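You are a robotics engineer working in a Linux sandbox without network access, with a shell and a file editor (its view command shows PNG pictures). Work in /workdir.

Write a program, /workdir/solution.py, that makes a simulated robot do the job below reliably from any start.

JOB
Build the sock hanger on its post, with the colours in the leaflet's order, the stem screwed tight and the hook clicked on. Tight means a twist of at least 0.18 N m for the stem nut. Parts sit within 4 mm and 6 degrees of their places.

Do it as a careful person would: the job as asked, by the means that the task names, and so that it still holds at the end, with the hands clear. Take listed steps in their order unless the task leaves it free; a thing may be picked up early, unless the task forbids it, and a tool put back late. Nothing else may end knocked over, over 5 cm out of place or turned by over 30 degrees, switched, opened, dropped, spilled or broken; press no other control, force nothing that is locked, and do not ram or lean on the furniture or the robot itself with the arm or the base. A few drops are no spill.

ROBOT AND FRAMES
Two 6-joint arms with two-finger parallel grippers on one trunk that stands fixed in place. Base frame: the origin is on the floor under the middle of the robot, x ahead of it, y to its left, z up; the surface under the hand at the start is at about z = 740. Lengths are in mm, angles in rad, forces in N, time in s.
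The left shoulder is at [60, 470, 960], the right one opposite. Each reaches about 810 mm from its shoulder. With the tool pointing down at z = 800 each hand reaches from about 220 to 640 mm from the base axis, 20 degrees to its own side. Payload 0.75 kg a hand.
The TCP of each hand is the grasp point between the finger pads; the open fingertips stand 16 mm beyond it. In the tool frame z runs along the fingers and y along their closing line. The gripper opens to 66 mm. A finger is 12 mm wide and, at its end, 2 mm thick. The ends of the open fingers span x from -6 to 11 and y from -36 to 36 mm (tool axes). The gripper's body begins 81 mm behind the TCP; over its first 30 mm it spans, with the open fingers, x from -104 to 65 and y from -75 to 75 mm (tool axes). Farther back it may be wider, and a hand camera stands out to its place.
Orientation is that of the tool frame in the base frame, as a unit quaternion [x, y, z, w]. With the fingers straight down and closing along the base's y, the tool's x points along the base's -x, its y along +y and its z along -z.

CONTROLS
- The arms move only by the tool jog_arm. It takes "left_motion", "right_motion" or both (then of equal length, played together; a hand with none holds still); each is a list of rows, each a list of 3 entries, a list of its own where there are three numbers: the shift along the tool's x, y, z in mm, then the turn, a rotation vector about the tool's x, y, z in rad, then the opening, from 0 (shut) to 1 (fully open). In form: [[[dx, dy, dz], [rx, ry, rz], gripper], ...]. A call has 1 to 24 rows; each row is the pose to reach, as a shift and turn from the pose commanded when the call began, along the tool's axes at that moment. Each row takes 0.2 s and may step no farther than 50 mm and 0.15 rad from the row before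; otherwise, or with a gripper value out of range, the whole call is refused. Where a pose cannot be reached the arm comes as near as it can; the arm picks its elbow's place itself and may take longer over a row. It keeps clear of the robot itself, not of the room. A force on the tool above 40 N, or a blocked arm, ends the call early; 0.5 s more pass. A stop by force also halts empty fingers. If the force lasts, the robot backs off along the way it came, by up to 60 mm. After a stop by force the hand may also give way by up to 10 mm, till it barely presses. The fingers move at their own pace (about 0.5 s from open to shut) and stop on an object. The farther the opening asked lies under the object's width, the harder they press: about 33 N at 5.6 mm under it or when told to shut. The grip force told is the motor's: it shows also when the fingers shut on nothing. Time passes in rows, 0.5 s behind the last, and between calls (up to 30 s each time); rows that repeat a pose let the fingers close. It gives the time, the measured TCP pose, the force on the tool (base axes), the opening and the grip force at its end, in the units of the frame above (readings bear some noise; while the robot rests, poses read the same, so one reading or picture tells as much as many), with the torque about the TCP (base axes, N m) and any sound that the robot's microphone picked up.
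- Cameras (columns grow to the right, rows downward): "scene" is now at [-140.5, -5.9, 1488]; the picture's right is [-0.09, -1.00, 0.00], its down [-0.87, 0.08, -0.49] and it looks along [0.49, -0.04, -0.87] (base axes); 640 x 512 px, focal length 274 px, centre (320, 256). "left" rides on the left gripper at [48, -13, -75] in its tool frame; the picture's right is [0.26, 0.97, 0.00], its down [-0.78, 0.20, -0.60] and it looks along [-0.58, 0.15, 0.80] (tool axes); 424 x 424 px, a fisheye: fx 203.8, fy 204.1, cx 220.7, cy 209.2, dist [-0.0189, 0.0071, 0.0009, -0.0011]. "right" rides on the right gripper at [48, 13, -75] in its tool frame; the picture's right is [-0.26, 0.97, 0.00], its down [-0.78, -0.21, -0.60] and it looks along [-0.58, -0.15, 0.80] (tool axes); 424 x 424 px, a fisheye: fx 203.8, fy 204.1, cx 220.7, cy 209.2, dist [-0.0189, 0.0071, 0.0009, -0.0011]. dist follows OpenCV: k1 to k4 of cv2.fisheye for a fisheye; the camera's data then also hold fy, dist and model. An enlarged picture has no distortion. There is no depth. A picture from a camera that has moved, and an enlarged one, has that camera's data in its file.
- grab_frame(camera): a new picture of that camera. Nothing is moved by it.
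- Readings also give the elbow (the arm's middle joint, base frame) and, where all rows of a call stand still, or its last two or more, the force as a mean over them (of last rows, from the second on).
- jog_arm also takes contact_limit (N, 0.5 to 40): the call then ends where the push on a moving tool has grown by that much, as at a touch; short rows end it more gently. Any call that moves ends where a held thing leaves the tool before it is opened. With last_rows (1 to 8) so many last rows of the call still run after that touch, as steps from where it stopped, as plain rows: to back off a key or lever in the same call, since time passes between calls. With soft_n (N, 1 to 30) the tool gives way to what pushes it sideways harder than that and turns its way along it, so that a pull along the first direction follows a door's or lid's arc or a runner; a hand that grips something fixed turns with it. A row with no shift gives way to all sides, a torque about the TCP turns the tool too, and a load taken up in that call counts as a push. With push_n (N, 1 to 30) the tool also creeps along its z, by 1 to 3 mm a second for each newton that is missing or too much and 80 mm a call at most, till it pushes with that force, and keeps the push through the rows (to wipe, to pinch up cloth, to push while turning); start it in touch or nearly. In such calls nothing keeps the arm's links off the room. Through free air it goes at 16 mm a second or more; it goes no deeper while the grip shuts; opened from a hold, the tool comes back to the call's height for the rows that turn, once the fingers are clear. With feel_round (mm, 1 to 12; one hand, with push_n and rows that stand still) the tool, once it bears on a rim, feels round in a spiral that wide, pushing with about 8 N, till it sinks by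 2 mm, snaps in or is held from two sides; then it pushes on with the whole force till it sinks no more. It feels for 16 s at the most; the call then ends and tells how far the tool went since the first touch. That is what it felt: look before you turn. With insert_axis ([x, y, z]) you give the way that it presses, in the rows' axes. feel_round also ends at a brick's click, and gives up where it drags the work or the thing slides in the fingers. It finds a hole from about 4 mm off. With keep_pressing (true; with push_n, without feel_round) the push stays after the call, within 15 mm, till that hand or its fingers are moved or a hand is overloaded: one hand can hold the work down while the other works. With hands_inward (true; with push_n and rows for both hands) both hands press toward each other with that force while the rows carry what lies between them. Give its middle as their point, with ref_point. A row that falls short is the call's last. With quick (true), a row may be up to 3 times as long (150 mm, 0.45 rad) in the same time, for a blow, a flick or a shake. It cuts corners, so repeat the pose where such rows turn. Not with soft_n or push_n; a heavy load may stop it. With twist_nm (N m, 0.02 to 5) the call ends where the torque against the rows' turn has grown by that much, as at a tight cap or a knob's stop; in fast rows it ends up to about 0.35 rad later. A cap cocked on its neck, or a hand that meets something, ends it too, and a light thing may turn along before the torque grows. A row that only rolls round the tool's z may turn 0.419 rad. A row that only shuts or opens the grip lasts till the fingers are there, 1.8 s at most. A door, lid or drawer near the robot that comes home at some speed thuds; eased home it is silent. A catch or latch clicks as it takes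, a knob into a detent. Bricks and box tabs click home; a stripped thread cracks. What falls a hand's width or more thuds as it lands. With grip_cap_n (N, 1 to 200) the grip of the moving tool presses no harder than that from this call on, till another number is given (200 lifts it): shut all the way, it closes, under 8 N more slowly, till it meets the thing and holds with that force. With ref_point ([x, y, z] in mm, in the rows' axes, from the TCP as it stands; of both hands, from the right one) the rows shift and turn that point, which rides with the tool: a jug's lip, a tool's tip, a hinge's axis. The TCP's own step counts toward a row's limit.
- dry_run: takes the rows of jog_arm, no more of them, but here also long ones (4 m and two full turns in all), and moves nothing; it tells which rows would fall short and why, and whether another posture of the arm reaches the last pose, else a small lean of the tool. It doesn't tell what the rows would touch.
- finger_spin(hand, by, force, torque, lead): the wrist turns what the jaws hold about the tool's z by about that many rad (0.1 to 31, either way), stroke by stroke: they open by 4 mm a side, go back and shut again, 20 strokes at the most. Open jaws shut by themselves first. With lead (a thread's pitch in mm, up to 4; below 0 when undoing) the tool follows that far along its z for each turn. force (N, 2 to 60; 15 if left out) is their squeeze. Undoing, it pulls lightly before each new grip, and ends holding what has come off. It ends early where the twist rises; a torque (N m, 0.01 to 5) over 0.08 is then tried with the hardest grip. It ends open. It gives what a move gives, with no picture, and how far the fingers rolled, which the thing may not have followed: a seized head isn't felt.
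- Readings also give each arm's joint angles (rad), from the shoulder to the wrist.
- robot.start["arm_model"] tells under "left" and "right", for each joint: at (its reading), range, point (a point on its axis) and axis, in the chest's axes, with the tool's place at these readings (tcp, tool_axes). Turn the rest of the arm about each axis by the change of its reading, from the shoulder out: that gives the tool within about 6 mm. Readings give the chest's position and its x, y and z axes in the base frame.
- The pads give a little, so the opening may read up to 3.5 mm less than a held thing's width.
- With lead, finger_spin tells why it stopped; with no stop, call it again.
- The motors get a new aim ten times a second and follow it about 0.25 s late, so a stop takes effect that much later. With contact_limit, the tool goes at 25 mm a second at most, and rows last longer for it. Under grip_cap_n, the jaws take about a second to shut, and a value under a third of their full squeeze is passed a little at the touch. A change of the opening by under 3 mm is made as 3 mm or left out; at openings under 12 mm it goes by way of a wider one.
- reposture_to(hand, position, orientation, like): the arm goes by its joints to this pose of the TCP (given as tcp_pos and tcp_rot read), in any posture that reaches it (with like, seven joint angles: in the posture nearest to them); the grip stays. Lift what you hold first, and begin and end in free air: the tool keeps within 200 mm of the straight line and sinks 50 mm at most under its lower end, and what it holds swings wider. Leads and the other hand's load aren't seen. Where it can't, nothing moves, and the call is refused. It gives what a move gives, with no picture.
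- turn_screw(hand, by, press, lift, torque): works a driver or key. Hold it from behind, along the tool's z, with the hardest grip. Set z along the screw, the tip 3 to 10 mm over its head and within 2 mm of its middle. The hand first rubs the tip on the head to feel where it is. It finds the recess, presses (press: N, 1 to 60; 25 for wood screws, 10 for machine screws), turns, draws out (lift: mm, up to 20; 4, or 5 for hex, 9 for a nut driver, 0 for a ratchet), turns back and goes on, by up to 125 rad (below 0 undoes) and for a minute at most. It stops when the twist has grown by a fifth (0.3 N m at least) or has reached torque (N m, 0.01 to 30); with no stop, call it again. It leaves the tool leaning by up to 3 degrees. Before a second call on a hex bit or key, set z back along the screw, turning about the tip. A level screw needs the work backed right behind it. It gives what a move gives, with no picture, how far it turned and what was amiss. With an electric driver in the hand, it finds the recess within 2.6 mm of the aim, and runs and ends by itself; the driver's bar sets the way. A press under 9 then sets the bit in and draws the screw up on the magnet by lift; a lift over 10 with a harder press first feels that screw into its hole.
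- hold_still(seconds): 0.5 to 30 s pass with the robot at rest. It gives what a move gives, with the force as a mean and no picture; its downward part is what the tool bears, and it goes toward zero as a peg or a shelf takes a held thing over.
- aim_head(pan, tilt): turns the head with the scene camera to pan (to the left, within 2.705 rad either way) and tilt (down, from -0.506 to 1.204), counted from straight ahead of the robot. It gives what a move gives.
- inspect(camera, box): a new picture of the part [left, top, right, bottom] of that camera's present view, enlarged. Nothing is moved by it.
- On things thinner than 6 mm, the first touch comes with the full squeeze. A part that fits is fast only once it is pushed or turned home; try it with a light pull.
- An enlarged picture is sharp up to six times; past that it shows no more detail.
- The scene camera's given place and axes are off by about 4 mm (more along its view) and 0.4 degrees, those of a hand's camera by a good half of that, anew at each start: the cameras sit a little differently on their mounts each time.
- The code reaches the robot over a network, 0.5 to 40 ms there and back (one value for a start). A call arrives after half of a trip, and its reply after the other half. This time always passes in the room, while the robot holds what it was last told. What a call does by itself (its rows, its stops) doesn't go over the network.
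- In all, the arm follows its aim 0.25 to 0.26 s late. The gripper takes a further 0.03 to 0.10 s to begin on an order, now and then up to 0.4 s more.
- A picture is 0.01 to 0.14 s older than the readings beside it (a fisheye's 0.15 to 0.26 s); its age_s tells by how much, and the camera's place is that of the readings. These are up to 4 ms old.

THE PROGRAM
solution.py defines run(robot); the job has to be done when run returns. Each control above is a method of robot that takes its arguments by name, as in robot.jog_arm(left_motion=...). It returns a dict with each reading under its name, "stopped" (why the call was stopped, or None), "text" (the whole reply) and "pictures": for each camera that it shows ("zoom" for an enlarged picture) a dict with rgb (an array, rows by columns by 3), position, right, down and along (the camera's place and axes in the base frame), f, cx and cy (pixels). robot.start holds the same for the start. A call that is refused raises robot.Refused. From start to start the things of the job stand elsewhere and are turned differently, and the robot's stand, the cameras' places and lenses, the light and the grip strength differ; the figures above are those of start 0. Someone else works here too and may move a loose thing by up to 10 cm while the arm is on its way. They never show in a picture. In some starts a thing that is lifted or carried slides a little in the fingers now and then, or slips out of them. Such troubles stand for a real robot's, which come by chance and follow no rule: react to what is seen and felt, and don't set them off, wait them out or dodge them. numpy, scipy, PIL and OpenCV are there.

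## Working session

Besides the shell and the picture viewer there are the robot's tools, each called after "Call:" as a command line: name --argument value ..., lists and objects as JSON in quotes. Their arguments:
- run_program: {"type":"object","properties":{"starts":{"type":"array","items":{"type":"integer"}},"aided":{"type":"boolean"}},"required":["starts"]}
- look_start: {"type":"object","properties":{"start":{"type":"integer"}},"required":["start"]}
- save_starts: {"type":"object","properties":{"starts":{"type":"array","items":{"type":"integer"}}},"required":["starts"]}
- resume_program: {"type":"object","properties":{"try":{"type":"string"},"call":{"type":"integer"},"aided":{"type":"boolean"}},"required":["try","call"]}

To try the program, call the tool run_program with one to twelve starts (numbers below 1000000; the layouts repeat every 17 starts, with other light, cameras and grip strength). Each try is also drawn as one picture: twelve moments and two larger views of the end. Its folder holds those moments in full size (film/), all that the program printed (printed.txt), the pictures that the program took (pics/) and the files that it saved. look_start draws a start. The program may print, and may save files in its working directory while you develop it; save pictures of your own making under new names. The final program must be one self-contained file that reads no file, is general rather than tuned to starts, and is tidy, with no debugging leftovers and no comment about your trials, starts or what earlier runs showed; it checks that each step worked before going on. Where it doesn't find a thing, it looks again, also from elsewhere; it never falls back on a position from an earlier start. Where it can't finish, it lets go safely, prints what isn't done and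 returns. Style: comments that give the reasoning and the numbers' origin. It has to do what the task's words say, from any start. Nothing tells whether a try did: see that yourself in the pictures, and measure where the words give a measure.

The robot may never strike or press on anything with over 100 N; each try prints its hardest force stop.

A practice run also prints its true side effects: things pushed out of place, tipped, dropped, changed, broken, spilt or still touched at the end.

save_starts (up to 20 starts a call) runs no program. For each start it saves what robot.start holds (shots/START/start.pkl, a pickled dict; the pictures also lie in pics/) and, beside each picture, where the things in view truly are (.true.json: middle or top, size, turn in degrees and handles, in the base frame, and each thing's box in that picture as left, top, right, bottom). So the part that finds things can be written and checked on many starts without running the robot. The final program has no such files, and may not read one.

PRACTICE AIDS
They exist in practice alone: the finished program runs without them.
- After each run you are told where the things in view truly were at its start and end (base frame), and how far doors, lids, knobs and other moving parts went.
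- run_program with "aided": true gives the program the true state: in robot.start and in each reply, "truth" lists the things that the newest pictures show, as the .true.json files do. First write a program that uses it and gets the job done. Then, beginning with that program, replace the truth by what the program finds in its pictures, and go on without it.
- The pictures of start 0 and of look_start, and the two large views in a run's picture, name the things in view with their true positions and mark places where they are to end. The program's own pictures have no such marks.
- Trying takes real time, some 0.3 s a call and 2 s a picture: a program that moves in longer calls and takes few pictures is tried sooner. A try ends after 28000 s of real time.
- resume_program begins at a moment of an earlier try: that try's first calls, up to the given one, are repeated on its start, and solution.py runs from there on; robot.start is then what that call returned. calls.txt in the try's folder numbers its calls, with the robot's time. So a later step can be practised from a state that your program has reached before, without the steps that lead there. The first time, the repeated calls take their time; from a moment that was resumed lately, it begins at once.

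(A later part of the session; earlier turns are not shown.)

```bash
cd /workdir && ls -la . src dev && wc -l src/*.py && cat src/a_geometry.py
```

```text
.:
total 124
drwxr-xr-x  8 agent agent  4096 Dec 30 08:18 .
drwxr-xr-x 22 root  root   4096 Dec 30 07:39 ..
drwxr-xr-x  2 agent agent  4096 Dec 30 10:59 dev
drwxr-xr-x  2 agent agent  4096 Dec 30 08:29 pics
drwxr-xr-x 33 agent agent  4096 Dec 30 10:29 runs
drwxr-xr-x 36 agent agent  4096 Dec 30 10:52 shots
-rw-r--r--  1 agent agent 82846 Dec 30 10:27 solution.py
drwxr-xr-x  2 agent agent  4096 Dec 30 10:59 src
drwxr-xr-x  3 agent agent  4096 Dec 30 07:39 start0
-rw-r--r--  1 agent agent   744 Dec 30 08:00 view_all.py

dev:
total 252
drwxr-xr-x 2 agent agent  4096 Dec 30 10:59 .
drwxr-xr-x 8 agent agent  4096 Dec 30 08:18 ..
-rw-r--r-- 1 agent agent   496 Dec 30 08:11 a1.py
-rw-r--r-- 1 agent agent  1218 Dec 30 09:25 a10.py
-rw-r--r-- 1 agent agent  1552 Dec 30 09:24 a11.py
-rw-r--r-- 1 agent agent   947 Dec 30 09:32 a12.py
-rw-r--r-- 1 agent agent   706 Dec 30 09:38 a13.py
-rw-r--r-- 1 agent agent  1699 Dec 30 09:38 a14.py
-rw-r--r-- 1 agent agent   948 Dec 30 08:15 a2.py
-rw-r--r-- 1 agent agent  1574 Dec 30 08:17 a3.py
-rw-r--r-- 1 agent agent   853 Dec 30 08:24 a4.py
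-rw-r--r-- 1 agent agent   960 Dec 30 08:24 a5.py
-rw-r--r-- 1 agent agent   292 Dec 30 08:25 a6.py
-rw-r--r-- 1 agent agent  1329 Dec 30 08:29 a7.py
-rw-r--r-- 1 agent agent   546 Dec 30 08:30 a8.py
-rw-r--r-- 1 agent agent   526 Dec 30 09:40 a9.py
-rw-r--r-- 1 agent agent  4241 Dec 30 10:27 base.py
-rw-r--r-- 1 agent agent   264 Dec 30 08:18 build.py
-rw-r--r-- 1 agent agent  2009 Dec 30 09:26 calib.py
-rw-r--r-- 1 agent agent  2371 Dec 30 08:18 e1.py
-rw-r--r-- 1 agent agent  2168 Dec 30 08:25 e2.py
-rw-r--r-- 1 agent agent  1018 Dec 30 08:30 e3.py
-rw-r--r-- 1 agent agent  1257 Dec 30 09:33 e4.py
-rw-r--r-- 1 agent agent  3350 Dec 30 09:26 e5.py
-rw-r--r-- 1 agent agent   323 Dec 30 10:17 e6.py
-rw-r--r-- 1 agent agent  2190 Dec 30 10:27 e7.py
-rw-r--r-- 1 agent agent  1786 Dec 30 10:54 fake.py
-rw-r--r-- 1 agent agent  1406 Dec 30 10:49 fing.py
-rw-r--r-- 1 agent agent  2279 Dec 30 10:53 fing2.py
-rw-r--r-- 1 agent agent   891 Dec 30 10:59 k1.py
-rw-r--r-- 1 agent agent  1278 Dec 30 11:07 kin.py
-rw-r--r-- 1 agent agent  3562 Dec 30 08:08 lib0.py
-rw-r--r-- 1 agent agent   601 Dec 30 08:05 mont.py
-rw-r--r-- 1 agent agent   326 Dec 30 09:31 see.py
-rw-r--r-- 1 agent agent   476 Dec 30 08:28 show.py
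-rw-r--r-- 1 agent agent  1510 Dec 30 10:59 showm.py
-rw-r--r-- 1 agent agent   695 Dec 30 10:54 spy.py
-rw-r--r-- 1 agent agent  1138 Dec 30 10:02 t1.py
-rw-r--r-- 1 agent agent  1133 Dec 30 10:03 t2.py
-rw-r--r-- 1 agent agent   759 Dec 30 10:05 t3.py
-rw-r--r-- 1 agent agent  1283 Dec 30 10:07 t4.py
-rw-r--r-- 1 agent agent  1210 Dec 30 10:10 t5.py
-rw-r--r-- 1 agent agent  1143 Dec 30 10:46 t6.py
-rw-r--r-- 1 agent agent  1588 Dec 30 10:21 t7.py
-rw-r--r-- 1 agent agent   199 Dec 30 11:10 t8.py
-rw-r--r-- 1 agent agent 69072 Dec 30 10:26 worlds.pkl

src:
total 112
drwxr-xr-x 2 agent agent  4096 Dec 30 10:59 .
drwxr-xr-x 8 agent agent  4096 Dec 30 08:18 ..
-rw-r--r-- 1 agent agent  2273 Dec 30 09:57 a_geometry.py
-rw-r--r-- 1 agent agent 23855 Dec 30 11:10 b_vision.py
-rw-r--r-- 1 agent agent 13038 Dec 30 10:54 c_arm.py
-rw-r--r-- 1 agent agent  6514 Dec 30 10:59 d_parts.py
-rw-r--r-- 1 agent agent  8169 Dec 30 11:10 e_world.py
-rw-r--r-- 1 agent agent  8738 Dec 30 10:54 f_survey.py
-rw-r--r-- 1 agent agent 11217 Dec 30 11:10 g_grasps.py
-rw-r--r-- 1 agent agent 14708 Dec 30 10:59 h_handling.py
-rw-r--r-- 1 agent agent  4068 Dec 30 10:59 i_mounting.py
  105 src/a_geometry.py
  440 src/b_vision.py
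  270 src/c_arm.py
  132 src/d_parts.py
  162 src/e_world.py
  178 src/f_survey.py
  201 src/g_grasps.py
  270 src/h_handling.py
   96 src/i_mounting.py
 1854 total
import functools
import itertools

import cv2
import numpy as np
from scipy.optimize import least_squares
from scipy.spatial import ConvexHull
from scipy.spatial.transform import Rotation

DEG = np.pi / 180
EX, EY, EZ = np.eye(3)


class Trouble(Exception):
    """A step did not work."""


# ---------------------------------------------------------------------------
# Poses: 4 x 4 matrices (or stacks of them), mm and rad
# ---------------------------------------------------------------------------

def unit(v):
    v = np.asarray(v, float)
    return v / np.maximum(np.linalg.norm(v, axis=-1, keepdims=True), 1e-12)


def norm(v):
    return float(np.linalg.norm(v))


def wrap(angle):
    return (angle + np.pi) % (2 * np.pi) - np.pi


def heading(v):
    return np.arctan2(v[..., 1], v[..., 0])


def polar(r, angle, z=0.0):
    return np.array([r * np.cos(angle), r * np.sin(angle), z])


def shift(x=0.0, y=0.0, z=0.0):
    T = np.eye(4)
    T[:3, 3] = x, y, z
    return T


def rot(axis, angle):
    T = np.zeros(np.shape(angle) + (4, 4)) + np.eye(4)
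    i, j = (axis + 1) % 3, (axis + 2) % 3
    T[..., i, i] = T[..., j, j] = np.cos(angle)
    T[..., j, i] = np.sin(angle)
    T[..., i, j] = -T[..., j, i]
    return T


def rot_x(angle):
    return rot(0, angle)


def rot_y(angle):
    return rot(1, angle)


def rot_z(angle):
    return rot(2, angle)


def pose(R, p):
    T = np.eye(4)
    T[:3, :3], T[:3, 3] = R, p
    return T


def inv(T):
    return np.linalg.inv(T)


def apply(T, P):
    move = T[:3, 3] if T.ndim == 2 else T[..., None, :3, 3]
    return np.asarray(P, float) @ np.swapaxes(T[..., :3, :3], -1, -2) + move


def rotvec(T):
    return Rotation.from_matrix(T[:3, :3]).as_rotvec()


def rotmat(v):
    return cv2.Rodrigues(np.array(v, float))[0]


def nudged(T, d, centre=None):
    """T shifted by d[:3] and turned by d[3:] about a centre (its own origin), in the outer axes."""
    R, centre = rotmat(d[3:]), T[:3, 3] if centre is None else centre
    return pose(R @ T[:3, :3], centre + R @ (T[:3, 3] - centre) + d[:3])


def gap(A, B):
    """The nudge that takes pose A to pose B."""
    return np.r_[B[:3, 3] - A[:3, 3], rotvec(B @ inv(A))]


def angle_between(a, b):
    return float(np.arccos(np.clip(unit(a) @ unit(b), -1, 1)))
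```

```bash
cd /workdir && cat src/b_vision.py
```

```text
# ---------------------------------------------------------------------------
# Shapes: convex solids (for hiding and clearance) with the edges that a camera sees
# ---------------------------------------------------------------------------

CREASE, OUTLINE, HOLE = 0, 1, 2


class Shape:
    def __init__(self, colour, spacing=1.5, halo=1.0):
        self.colour, self.spacing = colour, spacing
        self.halo = halo                      # margin by which it hides what lies behind it
        self.solids = []                      # planes (normal, offset): inside is n.x <= offset
        self.sharp = np.zeros((0, 9))         # point, tangent, way into a hole (zero if none)
        self.round = np.zeros((0, 7))         # axis point, axis, radius: outline depends on the view
        self.eased = np.zeros((0, 13))        # rounded edge: as round, with the two faces' normals
        self.corners = np.zeros((0, 3))
        self.hulls = []
        self.painted = None                   # how many of the solids have the colour, if not all

    def _along(self, a, b):
        n = max(2, int(norm(b - a) / self.spacing))
        return a + np.outer(np.linspace(0, 1, n + 2)[1:-1], b - a), np.tile(unit(b - a), (n, 1))

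    def line(self, a, b, into=(0, 0, 0)):
        P, T = self._along(np.asarray(a, float), np.asarray(b, float))
        self.sharp = np.vstack([self.sharp, np.c_[P, T, np.tile(into, (len(P), 1))]])
        return self

    def ring(self, r, z, frame=np.eye(4), hole=False):
        a = np.linspace(0, 2 * np.pi, max(12, int(2 * np.pi * r / self.spacing)), endpoint=False)
        out = np.c_[np.cos(a), np.sin(a), 0 * a]
        R = frame[:3, :3].T
        rows = np.c_[apply(frame, r * out + z * EZ), np.cross(EZ, out) @ R, -out @ R * hole]
        self.sharp = np.vstack([self.sharp, rows])
        return self

    def solid(self, points):
        hull = ConvexHull(np.asarray(points, float))
        self.hulls.append(hull)
        self.solids.append(np.unique(hull.equations.round(5), axis=0) * [1, 1, 1, -1])
        self.corners = np.vstack([self.corners, hull.points])
        return self

    def prism(self, outline, z0, z1, frame=np.eye(4), edges="bts"):
        """A convex prism; edges names those to be seen: bottom, top, sides."""
        low, high = (apply(frame, np.c_[outline, np.full(len(outline), z)]) for z in (z0, z1))
        for i in range(len(low)):
            for key, a, b in (("b", low[i - 1], low[i]), ("t", high[i - 1], high[i]),
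                              ("s", low[i], high[i])):
                if key in edges:
                    self.line(a, b)
        return self.solid(np.vstack([low, high]))

    def box(self, x, y, z, frame=np.eye(4), edges="bts"):
        outline = [(x[0], y[0]), (x[1], y[0]), (x[1], y[1]), (x[0], y[1])]
        return self.prism(outline, z[0], z[1], frame, edges)

    def rounded_box(self, x, y, z, r, open_end=None):
        """A box with edges rounded by r; the face (axis, 0 or 1) named open_end has no edges."""
        ends = np.array([x, y, z], float) + [r, -r]
        points = []
        for index in itertools.product((0, 1), repeat=3):
            corner, normals = ends[(0, 1, 2), index], np.diag(2.0 * np.array(index) - 1)
            points += list(corner + r * normals)
            for k in range(3):
                faces = [(j, index[j]) for j in range(3) if j != k]
                if index[k] == 0 and open_end not in faces:
                    P, T = self._along(corner, corner + np.eye(3)[k] * (ends[k, 1] - ends[k, 0]))
                    rest = np.r_[r, normals[faces[0][0]], normals[faces[1][0]]]
                    self.eased = np.vstack([self.eased, np.c_[P, T, np.tile(rest, (len(P), 1))]])
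        return self.solid(points)

    def rod(self, a, b, r):
        P, T = self._along(np.asarray(a, float), np.asarray(b, float))
        self.round = np.vstack([self.round, np.c_[P, T, np.full(len(P), r)]])
        return self

    def cylinder(self, r, z0, z1, frame=np.eye(4), edges="bts"):
        self.prism(polygon(20, r), z0, z1, frame, "")
        for key, z in (("b", z0), ("t", z1)):
            if key in edges:
                self.ring(r, z, frame)
        if "s" in edges:
            self.rod(apply(frame, z0 * EZ), apply(frame, z1 * EZ), r)
        return self

    def skin(self):
        """Points on the surface, 3 mm apart near the origin and sparser farther out."""
        cloud = [self.corners]
        for hull in self.hulls:
            for a, b, c in hull.points[hull.simplices]:
                n = min(24, int(max(norm(b - a), norm(c - a), norm(c - b)) / 3) + 1)
                i, j = np.triu_indices(n + 1)
                cloud.append(a + np.outer(j / n, b - a) + np.outer(i / n, c - b))
        cloud = np.vstack(cloud)
        cell = 3 * 2 ** np.floor(np.log2(1 + np.linalg.norm(cloud, axis=1, keepdims=True) / 25))
        first = np.unique(np.c_[np.floor(cloud / cell), cell], axis=0, return_index=True)[1]
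        return np.vstack([cloud[first], self.corners[::max(1, len(self.corners) // 100)]])

    def distance(self, P, most):
        """How far the points (a column each) lie outside the shape at least; most for those far from it."""
        far = np.full(P.shape[1], most, np.float32)
        for hull, planes in zip(self.hulls, self.solids):
            low, high = np.float32([hull.min_bound, hull.max_bound])[..., None]
            boxed = np.sqrt((np.maximum(np.maximum(low - P, P - high), 0) ** 2).sum(0))
            near = np.nonzero(boxed < far)[0]
            outside = (np.float32(planes[:, :3]) @ P[:, near] - np.float32(planes[:, 3:])).max(0)
            far[near] = np.minimum(far[near], np.where(boxed[near] > 0, np.maximum(outside, boxed[near]), outside))
        return far

    def blocks(self, eye, P, grow=0.0, beyond=False):
        """Which sight lines from eye to the points (or on past them) meet the shape."""
        hit = np.zeros(len(P), bool)
        for planes in self.solids:
            room = planes[:, 3] + grow - planes[:, :3] @ eye
            rate = (P - eye) @ planes[:, :3].T
            t = room / np.where(np.abs(rate) < 1e-9, 1e-9, rate)
            enter = np.where(rate <= -1e-9, t, 0).max(1)
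            leave = np.where(rate > -1e-9, t, np.inf).min(1)
            # A camera is not hidden by its own housing.
            hit |= (enter < (leave if beyond else np.minimum(leave, 1))) & (room.min() < 0)
        return hit

    def edges(self, eye):
        """Edge points seen from eye: place, way across the edge (outward), and kind."""
        C, A, r = self.round[:, :3], self.round[:, 3:6], self.round[:, 6:]
        to_eye = eye - C - A * ((eye - C) * A).sum(1, keepdims=True)
        k = np.minimum(r / np.maximum(np.linalg.norm(to_eye, axis=1, keepdims=True), 1e-6), 0.9)
        near, side = C + r * k * unit(to_eye), r * np.sqrt(1 - k * k) * np.cross(A, unit(to_eye))
        # A glossy face seen at under 11 degrees mirrors the room: the colour ends where it begins.
        facing = (self.eased[:, 7:].reshape(-1, 2, 3) * unit(eye - self.eased[:, None, :3])).sum(2)
        E, facing = self.eased[facing.max(1) > 0.2], facing[facing.max(1) > 0.2][..., None]
        faces = E[:, 7:].reshape(-1, 2, 3)
        share = np.where(facing.prod(1, keepdims=True) < 0, np.abs(facing[:, ::-1]), 1)
        P = np.vstack([self.sharp[:, :3], near + side, near - side,
                       E[:, :3] + E[:, 6:7] * unit((faces * share).sum(1))])
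        tangent = np.vstack([self.sharp[:, 3:6], A, A, E[:, 3:6]])
        into, mirror = np.zeros((2, len(P), 3))
        into[:len(self.sharp)] = self.sharp[:, 6:]
        mirror[len(P) - len(E):] = (faces * ((facing > 0) & (facing <= 0.2))).sum(1)
        across = np.cross(tangent, unit(P - eye))
        seen = ~self.blocks(eye, P, -0.15) & (np.linalg.norm(across, axis=1) > 0.1)
        P, across, into, mirror = P[seen], unit(across[seen]), into[seen], mirror[seen]
        ahead, behind = (self.blocks(eye, P + s * across, beyond=True) for s in (0.7, -0.7))
        kind = np.where(into.any(1), HOLE, np.where((ahead != behind) | mirror.any(1), OUTLINE, CREASE))
        turn = np.where((into - mirror).any(1), (across * (into - mirror)).sum(1) > 0, ahead)
        return P, np.where(turn[:, None], -across, across), kind


def polygon(n, r, start=0.0):
    a = start + np.arange(n) * 2 * np.pi / n
    return r * np.c_[np.cos(a), np.sin(a)]


# ---------------------------------------------------------------------------
# Pictures
# ---------------------------------------------------------------------------

# Chroma (ln R/G, ln B/G) is left alone by shading, while sheen and overexposure pale it. So
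# each colour is a line from pale to deep, sampled from pictures in many lights.
CHROMA = {"blue": [(-0.03, 0.17), (-0.52, 0.42), (-1.0, 0.65)],
          "teal": [(-0.28, -0.06), (-1.6, 0.0)],
          "green": [(-0.15, -0.3), (-0.55, -0.58), (-0.9, -0.9)],
          "yellow": [(0.02, -0.52), (0.1, -0.85), (0.24, -1.2), (0.2, -2.0)],
          "pink": [(0.22, 0.06), (0.5, 0.22), (0.85, 0.15)],
          "white": [(-0.02, 0.02), (0.09, -0.14)],
          "wood": [(0.06, -0.28), (0.25, -0.38), (0.48, -0.66)],
          "brick": [(0.36, -0.24), (0.7, -0.35)]}
CHROMA_STEP, CHROMA_ZERO = 0.02, 100


def chroma_tables():
    """For each colour, its share of every chroma: the nearer its line, the larger."""
    grid = (np.stack(np.meshgrid(*[np.arange(160)] * 2), -1) - CHROMA_ZERO) * CHROMA_STEP
    pull = {}
    for name, line in CHROMA.items():
        line, far = np.array(line), []
        for a, b in zip(line, line[1:]):
            t = np.clip((grid - a) @ (b - a) / ((b - a) @ (b - a)), 0, 1)
            far.append(((grid - a - t[..., None] * (b - a)) ** 2).sum(2))
        pull[name] = 1 / (np.min(far, 0) + 0.04 ** 2) ** 2
    return {name: (p / sum(pull.values())).astype(np.float32) for name, p in pull.items()}


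CHROMA_TABLES = chroma_tables()


class View:
    """A distortion-free picture; camera is its pose (right, down, along) in the frame in use."""

    def __init__(self, picture):
        self.rgb = np.asarray(picture["rgb"], np.float32)
        self.f = float(picture["f"])
        self.centre = np.array([picture["cx"], picture["cy"]], float) - 0.5
        axes = np.array([picture[k] for k in ("right", "down", "along")], float).T
        self.camera = pose(Rotation.from_matrix(axes).as_matrix(), picture["position"])
        self.size = np.array(self.rgb.shape[1::-1])
        self.smooth = cv2.GaussianBlur(self.rgb, (0, 0), 0.9)
        self._likeness = {}

    def project(self, P):
        Q = apply(inv(self.camera), P)
        return self.f * Q[..., :2] / np.maximum(Q[..., 2:], 1e-3) + self.centre

    def on_level(self, uv, z):
        """Where the pixels' sight lines meet the level z."""
        flat = (np.asarray(uv, float) - self.centre) / self.f
        way = np.concatenate([flat, np.ones_like(flat[..., :1])], -1) @ self.camera[:3, :3].T
        return self.camera[:3, 3] + way * (z - self.camera[2, 3]) / way[..., 2:]

    def inside(self, uv, margin=3):
        return ((uv >= margin) & (uv < self.size - 1 - margin)).all(-1)

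    def covered(self, things):
        """Per pixel, 1 where one of these (shape, pose) shows."""
        mask = np.zeros(self.rgb.shape[:2], np.float32)
        for shape, T in things:
            for hull in shape.hulls:
                P = apply(T, hull.points)
                if apply(inv(self.camera), P)[:, 2].min() > 10:
                    cv2.fillConvexPoly(mask, cv2.convexHull(self.project(P).round().astype(np.int32)), 1)
        return mask

    def likeness(self, colour):
        """Per pixel, 0 to 1: how much it looks like that colour."""
        if colour not in self._likeness:
            L = np.log(self.smooth + 6)
            dark = 1 / (1 + (self.smooth.max(2) / 75) ** 8)
            table = CHROMA_TABLES[{"red wood": "wood", "black": "white"}.get(colour, colour)]
            like = sample(table, (L[..., ::2] - L[..., 1:2]) / CHROMA_STEP + CHROMA_ZERO)
            if colour in ("white", "black"):              # neither has a chroma
                like = like * (1 - dark) if colour == "white" else dark
            if colour == "red wood" and like.max() > 0.5:  # its ln R/B is 0.23 above the table's
                red = L[..., 0] - L[..., 2]
                like *= np.clip((red - np.median(red[like > 0.5]) - 0.06) / 0.12, 0, 1)
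            self._likeness[colour] = like.astype(np.float32)
        return self._likeness[colour]


def sample(image, uv):
    uv = uv.astype(np.float32)
    return cv2.remap(image, uv[..., 0], uv[..., 1], cv2.INTER_LINEAR, borderMode=cv2.BORDER_REPLICATE)


# ---------------------------------------------------------------------------
# Fitting a shape's edges to pictures
# ---------------------------------------------------------------------------

class Trace:
    """The shape's visible edge points in one view, and the picture's edges across each of them."""

    def __init__(self, shape, T, view, hiders):
        eye = view.camera[:3, 3]
        P, across, kind = shape.edges(apply(inv(T), eye))
        W = apply(T, P)
        keep = view.inside(view.project(W)) & (apply(inv(view.camera), W)[:, 2] > 15)
        for other, at in hiders:
            keep &= ~other.blocks(apply(inv(at), eye), apply(inv(at), W), other.halo)
        self.view, self.colour = view, shape.colour
        self.P, self.kind, W, across = P[keep], kind[keep], W[keep], across[keep] @ T[:3, :3].T
        self.uv = view.project(W)
        along = unit(view.project(W + 0.1 * unit(np.cross(across, W - eye))) - self.uv)
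        self.normal = along[:, ::-1] * [1, -1]
        self.normal *= np.sign(((view.project(W + 0.1 * across) - self.uv) * self.normal).sum(1))[:, None]
        self.along = along

    def search(self, reach):
        """Find the colour steps within reach pixels, each with a weight for how well it suits."""
        s = np.arange(-reach - 4, reach + 5)
        line = self.uv[:, None] + s[:, None] * self.normal[:, None]
        rgb = sum(sample(self.view.smooth, line + k * self.along[:, None]) for k in (-2, 0, 2)) / 3
        step = (rgb[:, 2:] - rgb[:, :-2]) / 2
        strength = np.linalg.norm(step, axis=2)
        before, at, after = strength[:, 2:-4], strength[:, 3:-3], strength[:, 4:-2]
        peak = (at >= before) & (at > after)
        self.offset = s[4:-4] + 0.5 * (before - after) / np.minimum(before - 2 * at + after, -1e-6) * peak
        contrast = at / (np.linalg.norm(rgb[:, 4:-4], axis=2) + 30)
        like = sample(self.view.likeness(self.colour), line)
        inner, outer = like[:, 1:-7], like[:, 7:-1]
        kind = self.kind[:, None]
        suits = np.where(kind == OUTLINE, inner * (1 - 0.8 * outer),
                         np.where(kind == HOLE, outer * (step[:, 3:-3].sum(2) > 0), 0.6 * inner * outer))
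        full = np.where(kind == CREASE, 0.012, 0.025)     # contrast per pixel of a clear edge
        self.weight = peak * suits * contrast ** 2 / (contrast ** 2 + full ** 2)

    def residuals(self, T, sigma, centre):
        """Per point: how far its edge lies off, how sure that is, and the effect of a nudge of T."""
        camera = self.view.camera
        W = apply(T, self.P)
        Q = apply(inv(camera), W)
        moved = ((self.view.project(W) - self.uv) * self.normal).sum(1)
        off = self.offset - moved[:, None]
        w = self.weight * np.exp(-0.5 * (off / sigma) ** 2)
        total = w.sum(1)
        slope = np.c_[self.normal, -(self.normal * Q[:, :2]).sum(1) / Q[:, 2]] * self.view.f / Q[:, 2:]
        slope = slope @ camera[:3, :3].T
        return ((w * off).sum(1) / (total + 1e-9), total / (total + 0.2),
                np.c_[slope, np.cross(W - centre, slope)])

    def best_shifts(self, reach, count):
        """The picture shifts, up to reach pixels, that lay the most edge points on fitting edges."""
        k = 3                                             # a third of the size is fine enough here
        small = lambda image: cv2.resize(image, None, fx=1 / k, fy=1 / k, interpolation=cv2.INTER_AREA)
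        like = small(self.view.likeness(self.colour))
        light = np.log(small(self.view.smooth).mean(2) + 10)
        n = int(reach / k) + 1
        slopes = [[np.pad(g, n + 1) for g in np.gradient(cv2.GaussianBlur(image, (0, 0), 1.0))[::-1]]
                  for image in (like, light)]
        like = np.pad(cv2.dilate(like, np.ones((3, 3))), n + 1)
        score = np.zeros((2 * n + 1, 2 * n + 1))
        for (u, v), (nu, nv), kind in zip(((self.uv - 1) / k).round().astype(int) + 1, self.normal, self.kind):
            part = np.s_[v:v + 2 * n + 1, u:u + 2 * n + 1]
            gu, gv = slopes[int(kind != OUTLINE)]
            rise = gu[part] * nu + gv[part] * nv
            if kind == OUTLINE:
                score += np.clip(-rise / 0.15, -0.3, 1)
            elif kind == HOLE:
                score += np.clip(rise / 0.10, -0.3, 1) * like[part]
            else:
                score += 0.2 * np.clip(np.abs(rise) / 0.03, 0, 1) * like[part]
        v, u = np.nonzero(score == cv2.dilate(score, np.ones((5, 5))))
        order = np.argsort(-score[v, u])[:count]
        return [k * np.array([u[i] - n, v[i] - n], float) for i in order]


def spread(mm, deg, T=np.eye(4), centre=None):
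    """The covariance of a nudge about a centre, from standard deviations along and about T's axes."""
    B = np.kron(np.eye(2), T[:3, :3])
    if centre is not None:
        B[:3, 3:] = np.cross(B[3:, 3:].T, centre - T[:3, 3]).T
    return B @ np.diag(np.r_[np.broadcast_to(mm, 3), np.broadcast_to(deg, 3) * DEG] ** 2.0) @ B.T


def adjust(bodies, hiders, views, covs, centre, start=None, sigmas=(8, 4, 2, 1.2)):
    """Find the nudges about a centre that lay the bodies' edges on the pictures' edges.

    There is one unknown nudge for each covariance in covs. Bodies and hiders are (shape, pose,
    mix) and views (view, mix), where mix tells which of the nudges move that thing. The window
    in which edges count narrows from round to round. Returns the nudges, their information
    matrix and, by body and view, the share of the edge points that fit and their number.
    """
    n = len(covs)
    prior = np.zeros((6 * n, 6 * n))
    for k, cov in enumerate(covs):
        prior[6 * k:6 * k + 6, 6 * k:6 * k + 6] = np.linalg.inv(cov)
    x = np.zeros((n, 6)) if start is None else np.array(start, float)
    for sigma in sigmas:
        traces = []
        for v, (view, riding) in enumerate(views):
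            things = [(shape, nudged(T, np.subtract(mix, riding) @ x, centre)) for shape, T, mix in bodies + hiders]
            for b, (shape, T, mix) in enumerate(bodies):
                trace = Trace(*things[b], view, things[:b] + things[b + 1:])
                if len(trace.P) > 5:
                    trace.search(int(3 * sigma) + 2)
                    traces.append((b, v, trace, T, np.subtract(mix, riding)))
        shares, counts = np.zeros((2, len(bodies), len(views)))
        for _ in range(5):
            H, g = prior.copy(), -prior @ x.ravel()
            for b, v, trace, T, mix in traces:
                off, sure, J = trace.residuals(nudged(T, mix @ x, centre), sigma, centre)
                J = np.kron(mix[None], J)
                # Errors along an edge go together: a view counts as some 40 independent points.
                w = sure * min(1.0, 40 / len(off)) / (0.5 * sigma) ** 2
                H += J.T @ (J * w[:, None])
                g += J.T @ (w * off)
                counts[b, v] = (trace.kind != CREASE).sum()
                shares[b, v] = sure[trace.kind != CREASE].sum() / (counts[b, v] + 5)
            x = x + np.linalg.solve(H, g).reshape(n, 6)
    return x, H, shares, counts


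class Fit:
    """A fitted pose, the share of its edge points that lie on picture edges, and their number."""

    def __init__(self, T, score, points):
        self.T, self.score, self.points = T, score, points


def refine(shape, guess, cov, views, hiders=(), start=np.zeros(6), sigmas=(8, 4, 2, 1.2)):
    """Fit one shape to pictures whose cameras are taken as known; cov is how unsure the guess is."""
    x, _, shares, counts = adjust([(shape, guess, [1])], [(s, T, [0]) for s, T in hiders],
                                  [(view, [0]) for view in views], [cov], guess[:3, 3], [start], sigmas)
    return Fit(nudged(guess, x[0]), float((shares * counts).sum() / max(counts.sum(), 1)), int(counts.sum()))


def locate(shape, guess, cov, views, hiders=(), reach=0.0, tries=3, sigmas=(8, 4, 2, 1.2)):
    """Like refine, but first looks up to reach mm round the guess in the first view."""
    view, starts = views[0], [np.zeros(6)]
    trace = Trace(shape, guess, view, hiders)
    if reach and len(trace.P) > 5:
        per_px = apply(inv(view.camera) @ guess, trace.P.mean(0))[2] / view.f
        # Each shift in the picture is made by the likeliest nudge that gives it.
        across = np.c_[view.camera[:3, :2].T, np.zeros((2, 3))]
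        gain = cov @ across.T @ np.linalg.inv(across @ cov @ across.T)
        starts += [gain @ s * per_px for s in trace.best_shifts(reach / per_px, tries)]
    return max((refine(shape, guess, cov, views, hiders, start, sigmas) for start in starts),
               key=lambda fit: fit.score * min(1.0, fit.points / max(1, 0.5 * len(trace.P))) ** 0.5)


def search(shape, rests, views, hiders, area, count=3):
    """Fits of a shape that lies somewhere in an area (x and y ranges), the best first.

    rests are the ways it can lie: (pose, turns about the vertical). For each, the pictures are
    laid flat at its height and matched with its outline from above, at 2 mm a pixel.
    """
    grid = np.stack(np.meshgrid(*[np.arange(*ends, 2.0) for ends in area]), -1)
    likes = [view.likeness(shape.colour) * (1 - view.covered(hiders)) for view in views]
    hulls, fits = shape.hulls[:shape.painted], []
    for rest, turns in rests:
        body = apply(rest, np.vstack([hull.points for hull in hulls]))
        middle = (body.min(0) + body.max(0)) / 2
        points = np.dstack([grid, np.full(grid.shape[:2], middle[2])])
        plan = np.max([sample(like, view.project(points)) * view.inside(view.project(points))
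                       for view, like in zip(views, likes)], 0)
        n = int(np.linalg.norm((body - middle)[:, :2], axis=1).max() / 2) + 8
        poses, matches = [rot_z(turn) @ shift(*-middle[:2]) @ rest for turn in turns], []
        for T in poses:
            inner = np.zeros((2 * n + 1, 2 * n + 1), np.uint8)
            for hull in hulls:
                corners = (apply(T, hull.points)[:, :2] / 2 + n).round().astype(np.int32)
                cv2.fillConvexPoly(inner, cv2.convexHull(corners), 1)
            band = cv2.dilate(inner, np.ones((13, 13))) - cv2.dilate(inner, np.ones((5, 5)))
            matches.append(cv2.filter2D(plan, -1, inner / inner.sum() - 0.8 * band / band.sum(),
                                        borderType=cv2.BORDER_CONSTANT))
        matches = np.array(matches)
        for _ in range(count):
            k, v, u = np.unravel_index(matches.argmax(), matches.shape)
            if matches[k, v, u] < 0.25:
                break
            # Near this place, only the same thing turned well away is worth another try.
            alike = np.abs(wrap(np.array(turns) - turns[k])) < 50 * DEG
            matches[alike, max(v - n // 2, 0):v + n // 2, max(u - n // 2, 0):u + n // 2] = 0
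            guess = shift(*grid[v, u]) @ poses[k]
            view = min(views, key=lambda w: np.abs(w.project(points[v, u]) / w.size - 0.5).max())
            cov = spread([8, 8, 1.5], [1.5, 1.5, 8], shift(*points[v, u]), guess[:3, 3])
            fits.append(locate(shape, guess, cov, [view], hiders, 12, 1, (6, 3, 2, 1.2)))
    return sorted(fits, key=lambda fit: -fit.score)
```

```bash
cd /workdir && cat src/c_arm.py
```

```text
# ---------------------------------------------------------------------------
# Arm kinematics; the lengths follow from the joint points in robot.start["arm_model"]
# ---------------------------------------------------------------------------

UPPER_ARM, FOREARM, WRIST_TO_TCP, UPPER_BEND = 305.94, 300.0, 199.7, 0.1974
# The joints' ranges less a margin. The wrist stays bent, since its neighbours spin round
# when it passes through straight, and so does the elbow (0.197 is straight).
JOINT_LOW = np.array([-2.9, -1.7, 0.34, -2.9, 0.22, -3.02])
JOINT_HIGH = np.array([2.9, 1.15, 3.0, 2.9, 2.12, 3.02])


def shoulder(side):
    """side is +1 for the right arm and -1 for the left, whose rolling joints count the other way."""
    return np.array([60.0, -470.0 * side, 960.0])


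def joint_frames(side, q):
    q = np.moveaxis(np.asarray(q, float), -1, 0)
    waist = shift(*shoulder(side)) @ rot_z(side * q[0])
    elbow = waist @ rot_y(q[1] + UPPER_BEND) @ shift(z=UPPER_ARM) @ rot_y(q[2] - UPPER_BEND)
    wrist = elbow @ rot_z(side * q[3]) @ shift(z=FOREARM) @ rot_y(q[4])
    return waist, elbow, wrist, wrist @ rot_z(side * q[5]) @ shift(z=WRIST_TO_TCP)


def forward(side, q):
    return joint_frames(side, q)[3]


def jacobian(side, q):
    waist, elbow, wrist, tool = joint_frames(side, q)
    joints = ((waist, 2, side), (waist, 1, 1), (elbow, 1, 1), (elbow, 2, side), (wrist, 1, 1), (wrist, 2, side))
    axes = np.array([F[:3, k] * sign for F, k, sign in joints])
    levers = np.array([tool[:3, 3] - F[:3, 3] for F, _, _ in joints])
    return np.c_[np.cross(axes, levers), axes].T


def inverse(side, T):
    """The elbow-up joint angles for T; beyond reach, those of the stretched arm."""
    w = T[..., :3, 3] - WRIST_TO_TCP * T[..., :3, 2] - shoulder(side)
    d = np.linalg.norm(w, axis=-1)
    down = np.arccos(w[..., 2] / d)
    upper = down - np.arccos(np.clip((UPPER_ARM ** 2 + d * d - FOREARM ** 2) / (2 * UPPER_ARM * d), -1, 1))
    fore = down + np.arccos(np.clip((FOREARM ** 2 + d * d - UPPER_ARM ** 2) / (2 * FOREARM * d), -1, 1))
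    M = rot_y(-fore) @ rot_z(-heading(w)) @ T
    return np.stack([side * heading(w), upper - UPPER_BEND, fore - upper + UPPER_BEND,
                     side * np.arctan2(M[..., 1, 2], M[..., 0, 2]), np.arccos(np.clip(M[..., 2, 2], -1, 1)),
                     side * np.arctan2(M[..., 2, 1], -M[..., 2, 0])], -1)


def joint_room(q):
    return np.minimum(q - JOINT_LOW, JOINT_HIGH - q).min(-1)


def tool_at(p, towards, lean):
    """Fingers down at p, leaning by lean towards a heading; the camera is on the side they lean from."""
    return shift(*p) @ rot_z(towards) @ rot_y(np.pi - lean)


def eased(rows):
    """Shares 0..1 of a move that takes so many rows at full pace; a long one starts and ends slower."""
    n = max(1, int(np.ceil(rows)))
    steps = np.r_[0.5, np.ones(n - 1), 0.5] if n > 2 else np.ones(n)
    return np.cumsum(steps) / steps.sum()


# ---------------------------------------------------------------------------
# One hand: true poses in, rows out
# ---------------------------------------------------------------------------

FULL_OPENING = 66.0
# What makes the true pose differ from the one read: six joint zeros, the sag of the three
# pitching joints, and what the fingertips leave unknown of the camera's seat (shift and turn).
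# Their likely sizes:
ERROR_SIZES = np.r_[np.array([1.2, 1.2, 1.2, 2.5, 2.5, 2.5, 0.4, 0.4, 0.4]) * DEG, [0.7] * 3, [0.25 * DEG] * 3]
# How far a joint's command has to lead it (rad) to keep it sliding against its friction,
# backward and forward, as measured in free air. Each hand refines its own copy as it goes.
SLIDING_LEAD = np.array([[-0.003, -0.033, -0.014, -0.002, -0.004, -0.002],
                         [0.003, -0.003, 0.002, 0.002, 0.001, 0.002]])
LEAD_PLAY = np.array([0.003, 0.015, 0.01, 0.001, 0.004, 0.001])


class Link:
    """The robot's calls, and the newest reply that had readings."""

    def __init__(self, robot):
        self.robot, self.reply = robot, robot.start

    def call(self, name, **arguments):
        try:
            self.reply = getattr(self.robot, name)(**arguments)
        except self.robot.Refused as refusal:
            raise Trouble(f"{name} was refused: {refusal}")
        return self.reply

    def enlarge(self, camera, uv, margin, least):
        """An enlarged picture that holds these pixels of the camera, at least least pixels high."""
        size = np.array(self.robot.start["pictures"][camera]["rgb"].shape[1::-1], float)
        low, high = np.clip(uv.min(0) - margin, 0, size), np.clip(uv.max(0) + margin, 0, size)
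        half = size / 2 * min(1.0, max(((high - low) / size).max(), least / size[1]))
        middle = np.clip((low + high) / 2, half, size - half)
        box = np.r_[middle - half, middle + half].round().astype(int).tolist()
        return View(self.robot.inspect(camera=camera, box=box)["pictures"]["zoom"])


class Hand:
    def __init__(self, link, name):
        self.link, self.name, self.side = link, name, 1 if name == "right" else -1
        self.errors = np.zeros(len(ERROR_SIZES))
        self.fix = np.eye(4)                  # what the cameras add to the error model at this place
        self.lead = SLIDING_LEAD.copy()
        self.command = None                   # the commanded pose, while it is known
        self.opening = self.width
        self.load = self.grasp = None         # the thing in the fingers, and how it was taken
        self.lens = link.reply["pictures"][name]
        self.mount = inv(self.reading) @ View(self.lens).camera
        self.seat = np.zeros(6)               # the camera's nudge on its mount, as the fingertips show it

    def told(self, key):
        return self.link.reply[f"{self.name}_{key}"]

    @property
    def width(self):
        return float(self.told("grip_width"))

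    @property
    def reading(self):
        return pose(Rotation.from_quat(self.told("tcp_rot")).as_matrix(), self.told("tcp_pos"))

    @property
    def joints(self):
        """The joint readings, sharpened by the TCP reading, which has the finer digits."""
        q = np.delete(np.array(self.told("joint angles"), float), 2)
        J = jacobian(self.side, q)[:3] / 0.1
        miss = (self.reading[:3, 3] - forward(self.side, q)[:3, 3]) / 0.1
        return q + np.linalg.solve(J.T @ J + np.eye(6) / 0.0006 ** 2, J.T @ miss)

    def offsets(self, q, errors=None):
        errors = self.errors if errors is None else errors
        pitch = np.cumsum(q[..., [1, 2, 4]], -1) + [UPPER_BEND, 0, 0]
        return errors[:6] + (np.sin(pitch) * errors[6:9]) @ np.eye(6)[[1, 2, 4]]

    def pose_at(self, q):
        return self.fix @ forward(self.side, q + self.offsets(q))

    def joints_for(self, T):
        q = inverse(self.side, inv(self.fix) @ T)
        return q - self.offsets(q - self.offsets(q))

    def room(self, T):
        """By how much (rad) the joints stay inside their limits at T; below 0 it is out of reach."""
        q = self.joints_for(T)
        return np.minimum(joint_room(q), joint_room(q + self.offsets(q) * [0, 0, 1, 0, 0, 0]))

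    @property
    def at(self):
        return self.pose_at(self.joints)

    def true_camera(self, q, given, errors):
        return (forward(self.side, q + self.offsets(q, errors)) @ inv(forward(self.side, q))
                @ given @ nudged(np.eye(4), self.seat + errors[9:]))

    @property
    def eye(self):
        """The camera's true pose in the tool frame."""
        return self.mount @ nudged(np.eye(4), self.seat + self.errors[9:])

    # -- pictures -----------------------------------------------------------

    def pixels(self, P):
        """Fisheye pixels of points given in the tool frame."""
        Q = apply(inv(self.eye), P)
        angle = np.arctan2(np.hypot(Q[:, 0], Q[:, 1]), Q[:, 2])
        angle = angle * (1 + self.lens["dist"][0] * angle ** 2 + self.lens["dist"][1] * angle ** 4)
        return unit(Q[:, :2]) * (self.lens["f"] * angle)[:, None] + [self.lens["cx"], self.lens["cy"]]

    def look(self, points, margin=12):
        """An enlarged picture round the points. Its camera is the true one; .tool is the hand's pose."""
        uv = self.pixels(apply(inv(self.at), np.atleast_2d(points)))
        view = self.link.enlarge(self.name, uv, margin, 75)
        view.given, view.joints = view.camera, self.joints
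        view.camera = self.fix @ self.true_camera(view.joints, view.given, self.errors)
        view.tool = self.at
        return view

    # -- motion -------------------------------------------------------------

    def aim(self, q):
        """Command these joint angles outright, which also tells the pose that rows count from."""
        self.command = None
        T = forward(self.side, np.maximum(q, [-9, -9, UPPER_BEND + 0.07, -9, -9, -9]))
        self.link.call("reposture_to", hand=self.name, position=T[:3, 3].tolist(),
                       orientation=Rotation.from_matrix(T[:3, :3]).as_quat().tolist(),
                       like=list(self.told("joint angles")))
        self.command = T

    def commanded(self):
        """The commanded pose. No reading tells it, so after a stop it is set anew where the hand is."""
        if self.command is None:
            self.aim(self.joints + self.lead.mean(0))
        return self.command

    def send(self, poses, **options):
        """Command these poses (as the motors count), a row each. Returns why it stopped, or None."""
        for start in range(0, len(poses), 24):
            chunk = poses[start:start + 24]
            rows = [[S[:3, 3].tolist(), rotvec(S).tolist(), float(np.clip(self.opening / FULL_OPENING, 0, 1))]
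                    for S in inv(self.commanded()) @ chunk]
            stopped = self.link.call("jog_arm", **{self.name + "_motion": rows}, **options)["stopped"]
            self.command = None if stopped or "push_n" in options else chunk[-1]
            if stopped:
                return stopped
        return None

    def play(self, aims, **options):
        """Command these joint angles, with more rows put in where a step is too long for one."""
        poses, last = [], self.commanded()
        for T in forward(self.side, np.maximum(aims, [-9, -9, UPPER_BEND + 0.07, -9, -9, -9])):
            d = gap(last, T)
            n = int(max(norm(d[:3]) / 48, norm(d[3:]) / 0.145)) + 1
            poses += [nudged(last, d * (i + 1) / n) for i in range(n)]
            last = T
        return self.send(poses, **options)

    def leading(self, path):
        """The commands that take the joints along a path, each led by what its friction takes."""
        way = np.clip(np.diff(np.vstack([self.joints, path]), axis=0) / 0.0004, -1, 1)
        middle = self.lead.mean(0)
        return path + middle + way * (self.lead[1] - middle), way[-1]

    def follow(self, path, **options):
        """Move along a path of joint angles through free air, and learn from where it ends."""
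        aims, way = self.leading(np.array(path))
        # Joints left under load creep on, so the command ends in the middle of their friction.
        stopped = self.play(np.vstack([aims, aims[-1], path[-1] + self.lead.mean(0)]), **options)
        if stopped:
            raise Trouble(f"the {self.name} arm was stopped: {stopped}")
        miss = path[-1] - self.joints
        for j in np.nonzero((np.abs(way) == 1) & (np.abs(miss) < 0.02))[0]:
            self.lead[int(way[j] > 0), j] += 0.5 * np.clip(miss[j], -0.004, 0.004)
        self.lead = np.clip(self.lead, SLIDING_LEAD - LEAD_PLAY, SLIDING_LEAD + LEAD_PLAY)

    def line(self, target, pace=20.0, start=None):
        """Joint angles along the straight way to target, pace mm a row at most, eased at both ends."""
        start = self.at if start is None else start
        d = gap(start, target)
        shares = eased(max(norm(d[:3]) / pace, norm(d[3:]) / (0.004 * pace + 0.02)))
        return self.joints_for(np.array([nudged(start, d * s) for s in shares]))

    def swing(self, a, b, pace=40.0):
        """From joint angles a to b with every joint turning evenly: it keeps within reach and limits."""
        marks = forward(self.side, np.linspace(a, b, 7))
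        steps = np.array([gap(A, B) for A, B in zip(marks, marks[1:])])
        rows = 6 * max(np.linalg.norm(steps[:, :3], axis=1).max() / pace,
                       np.linalg.norm(steps[:, 3:], axis=1).max() / (0.0035 * pace))
        return a + np.outer(eased(rows), b - a)

    def settle(self, target, tolerance=0.7, tries=4):
        """Small moves until the TCP reads within tolerance of target. Returns what is left (mm)."""
        for _ in range(tries):
            d = gap(self.at, target)
            if norm(d[:3]) < tolerance and norm(d[3:]) < (0.3 + 0.5 * tolerance) * DEG:
                break
            self.aim(self.leading(self.joints_for(target)[None])[0][0])
        return norm(gap(self.at, target)[:3])

    def grip(self, opening, rows=1, **options):
        self.opening = opening
        return self.send([self.commanded()] * rows, **options)
```

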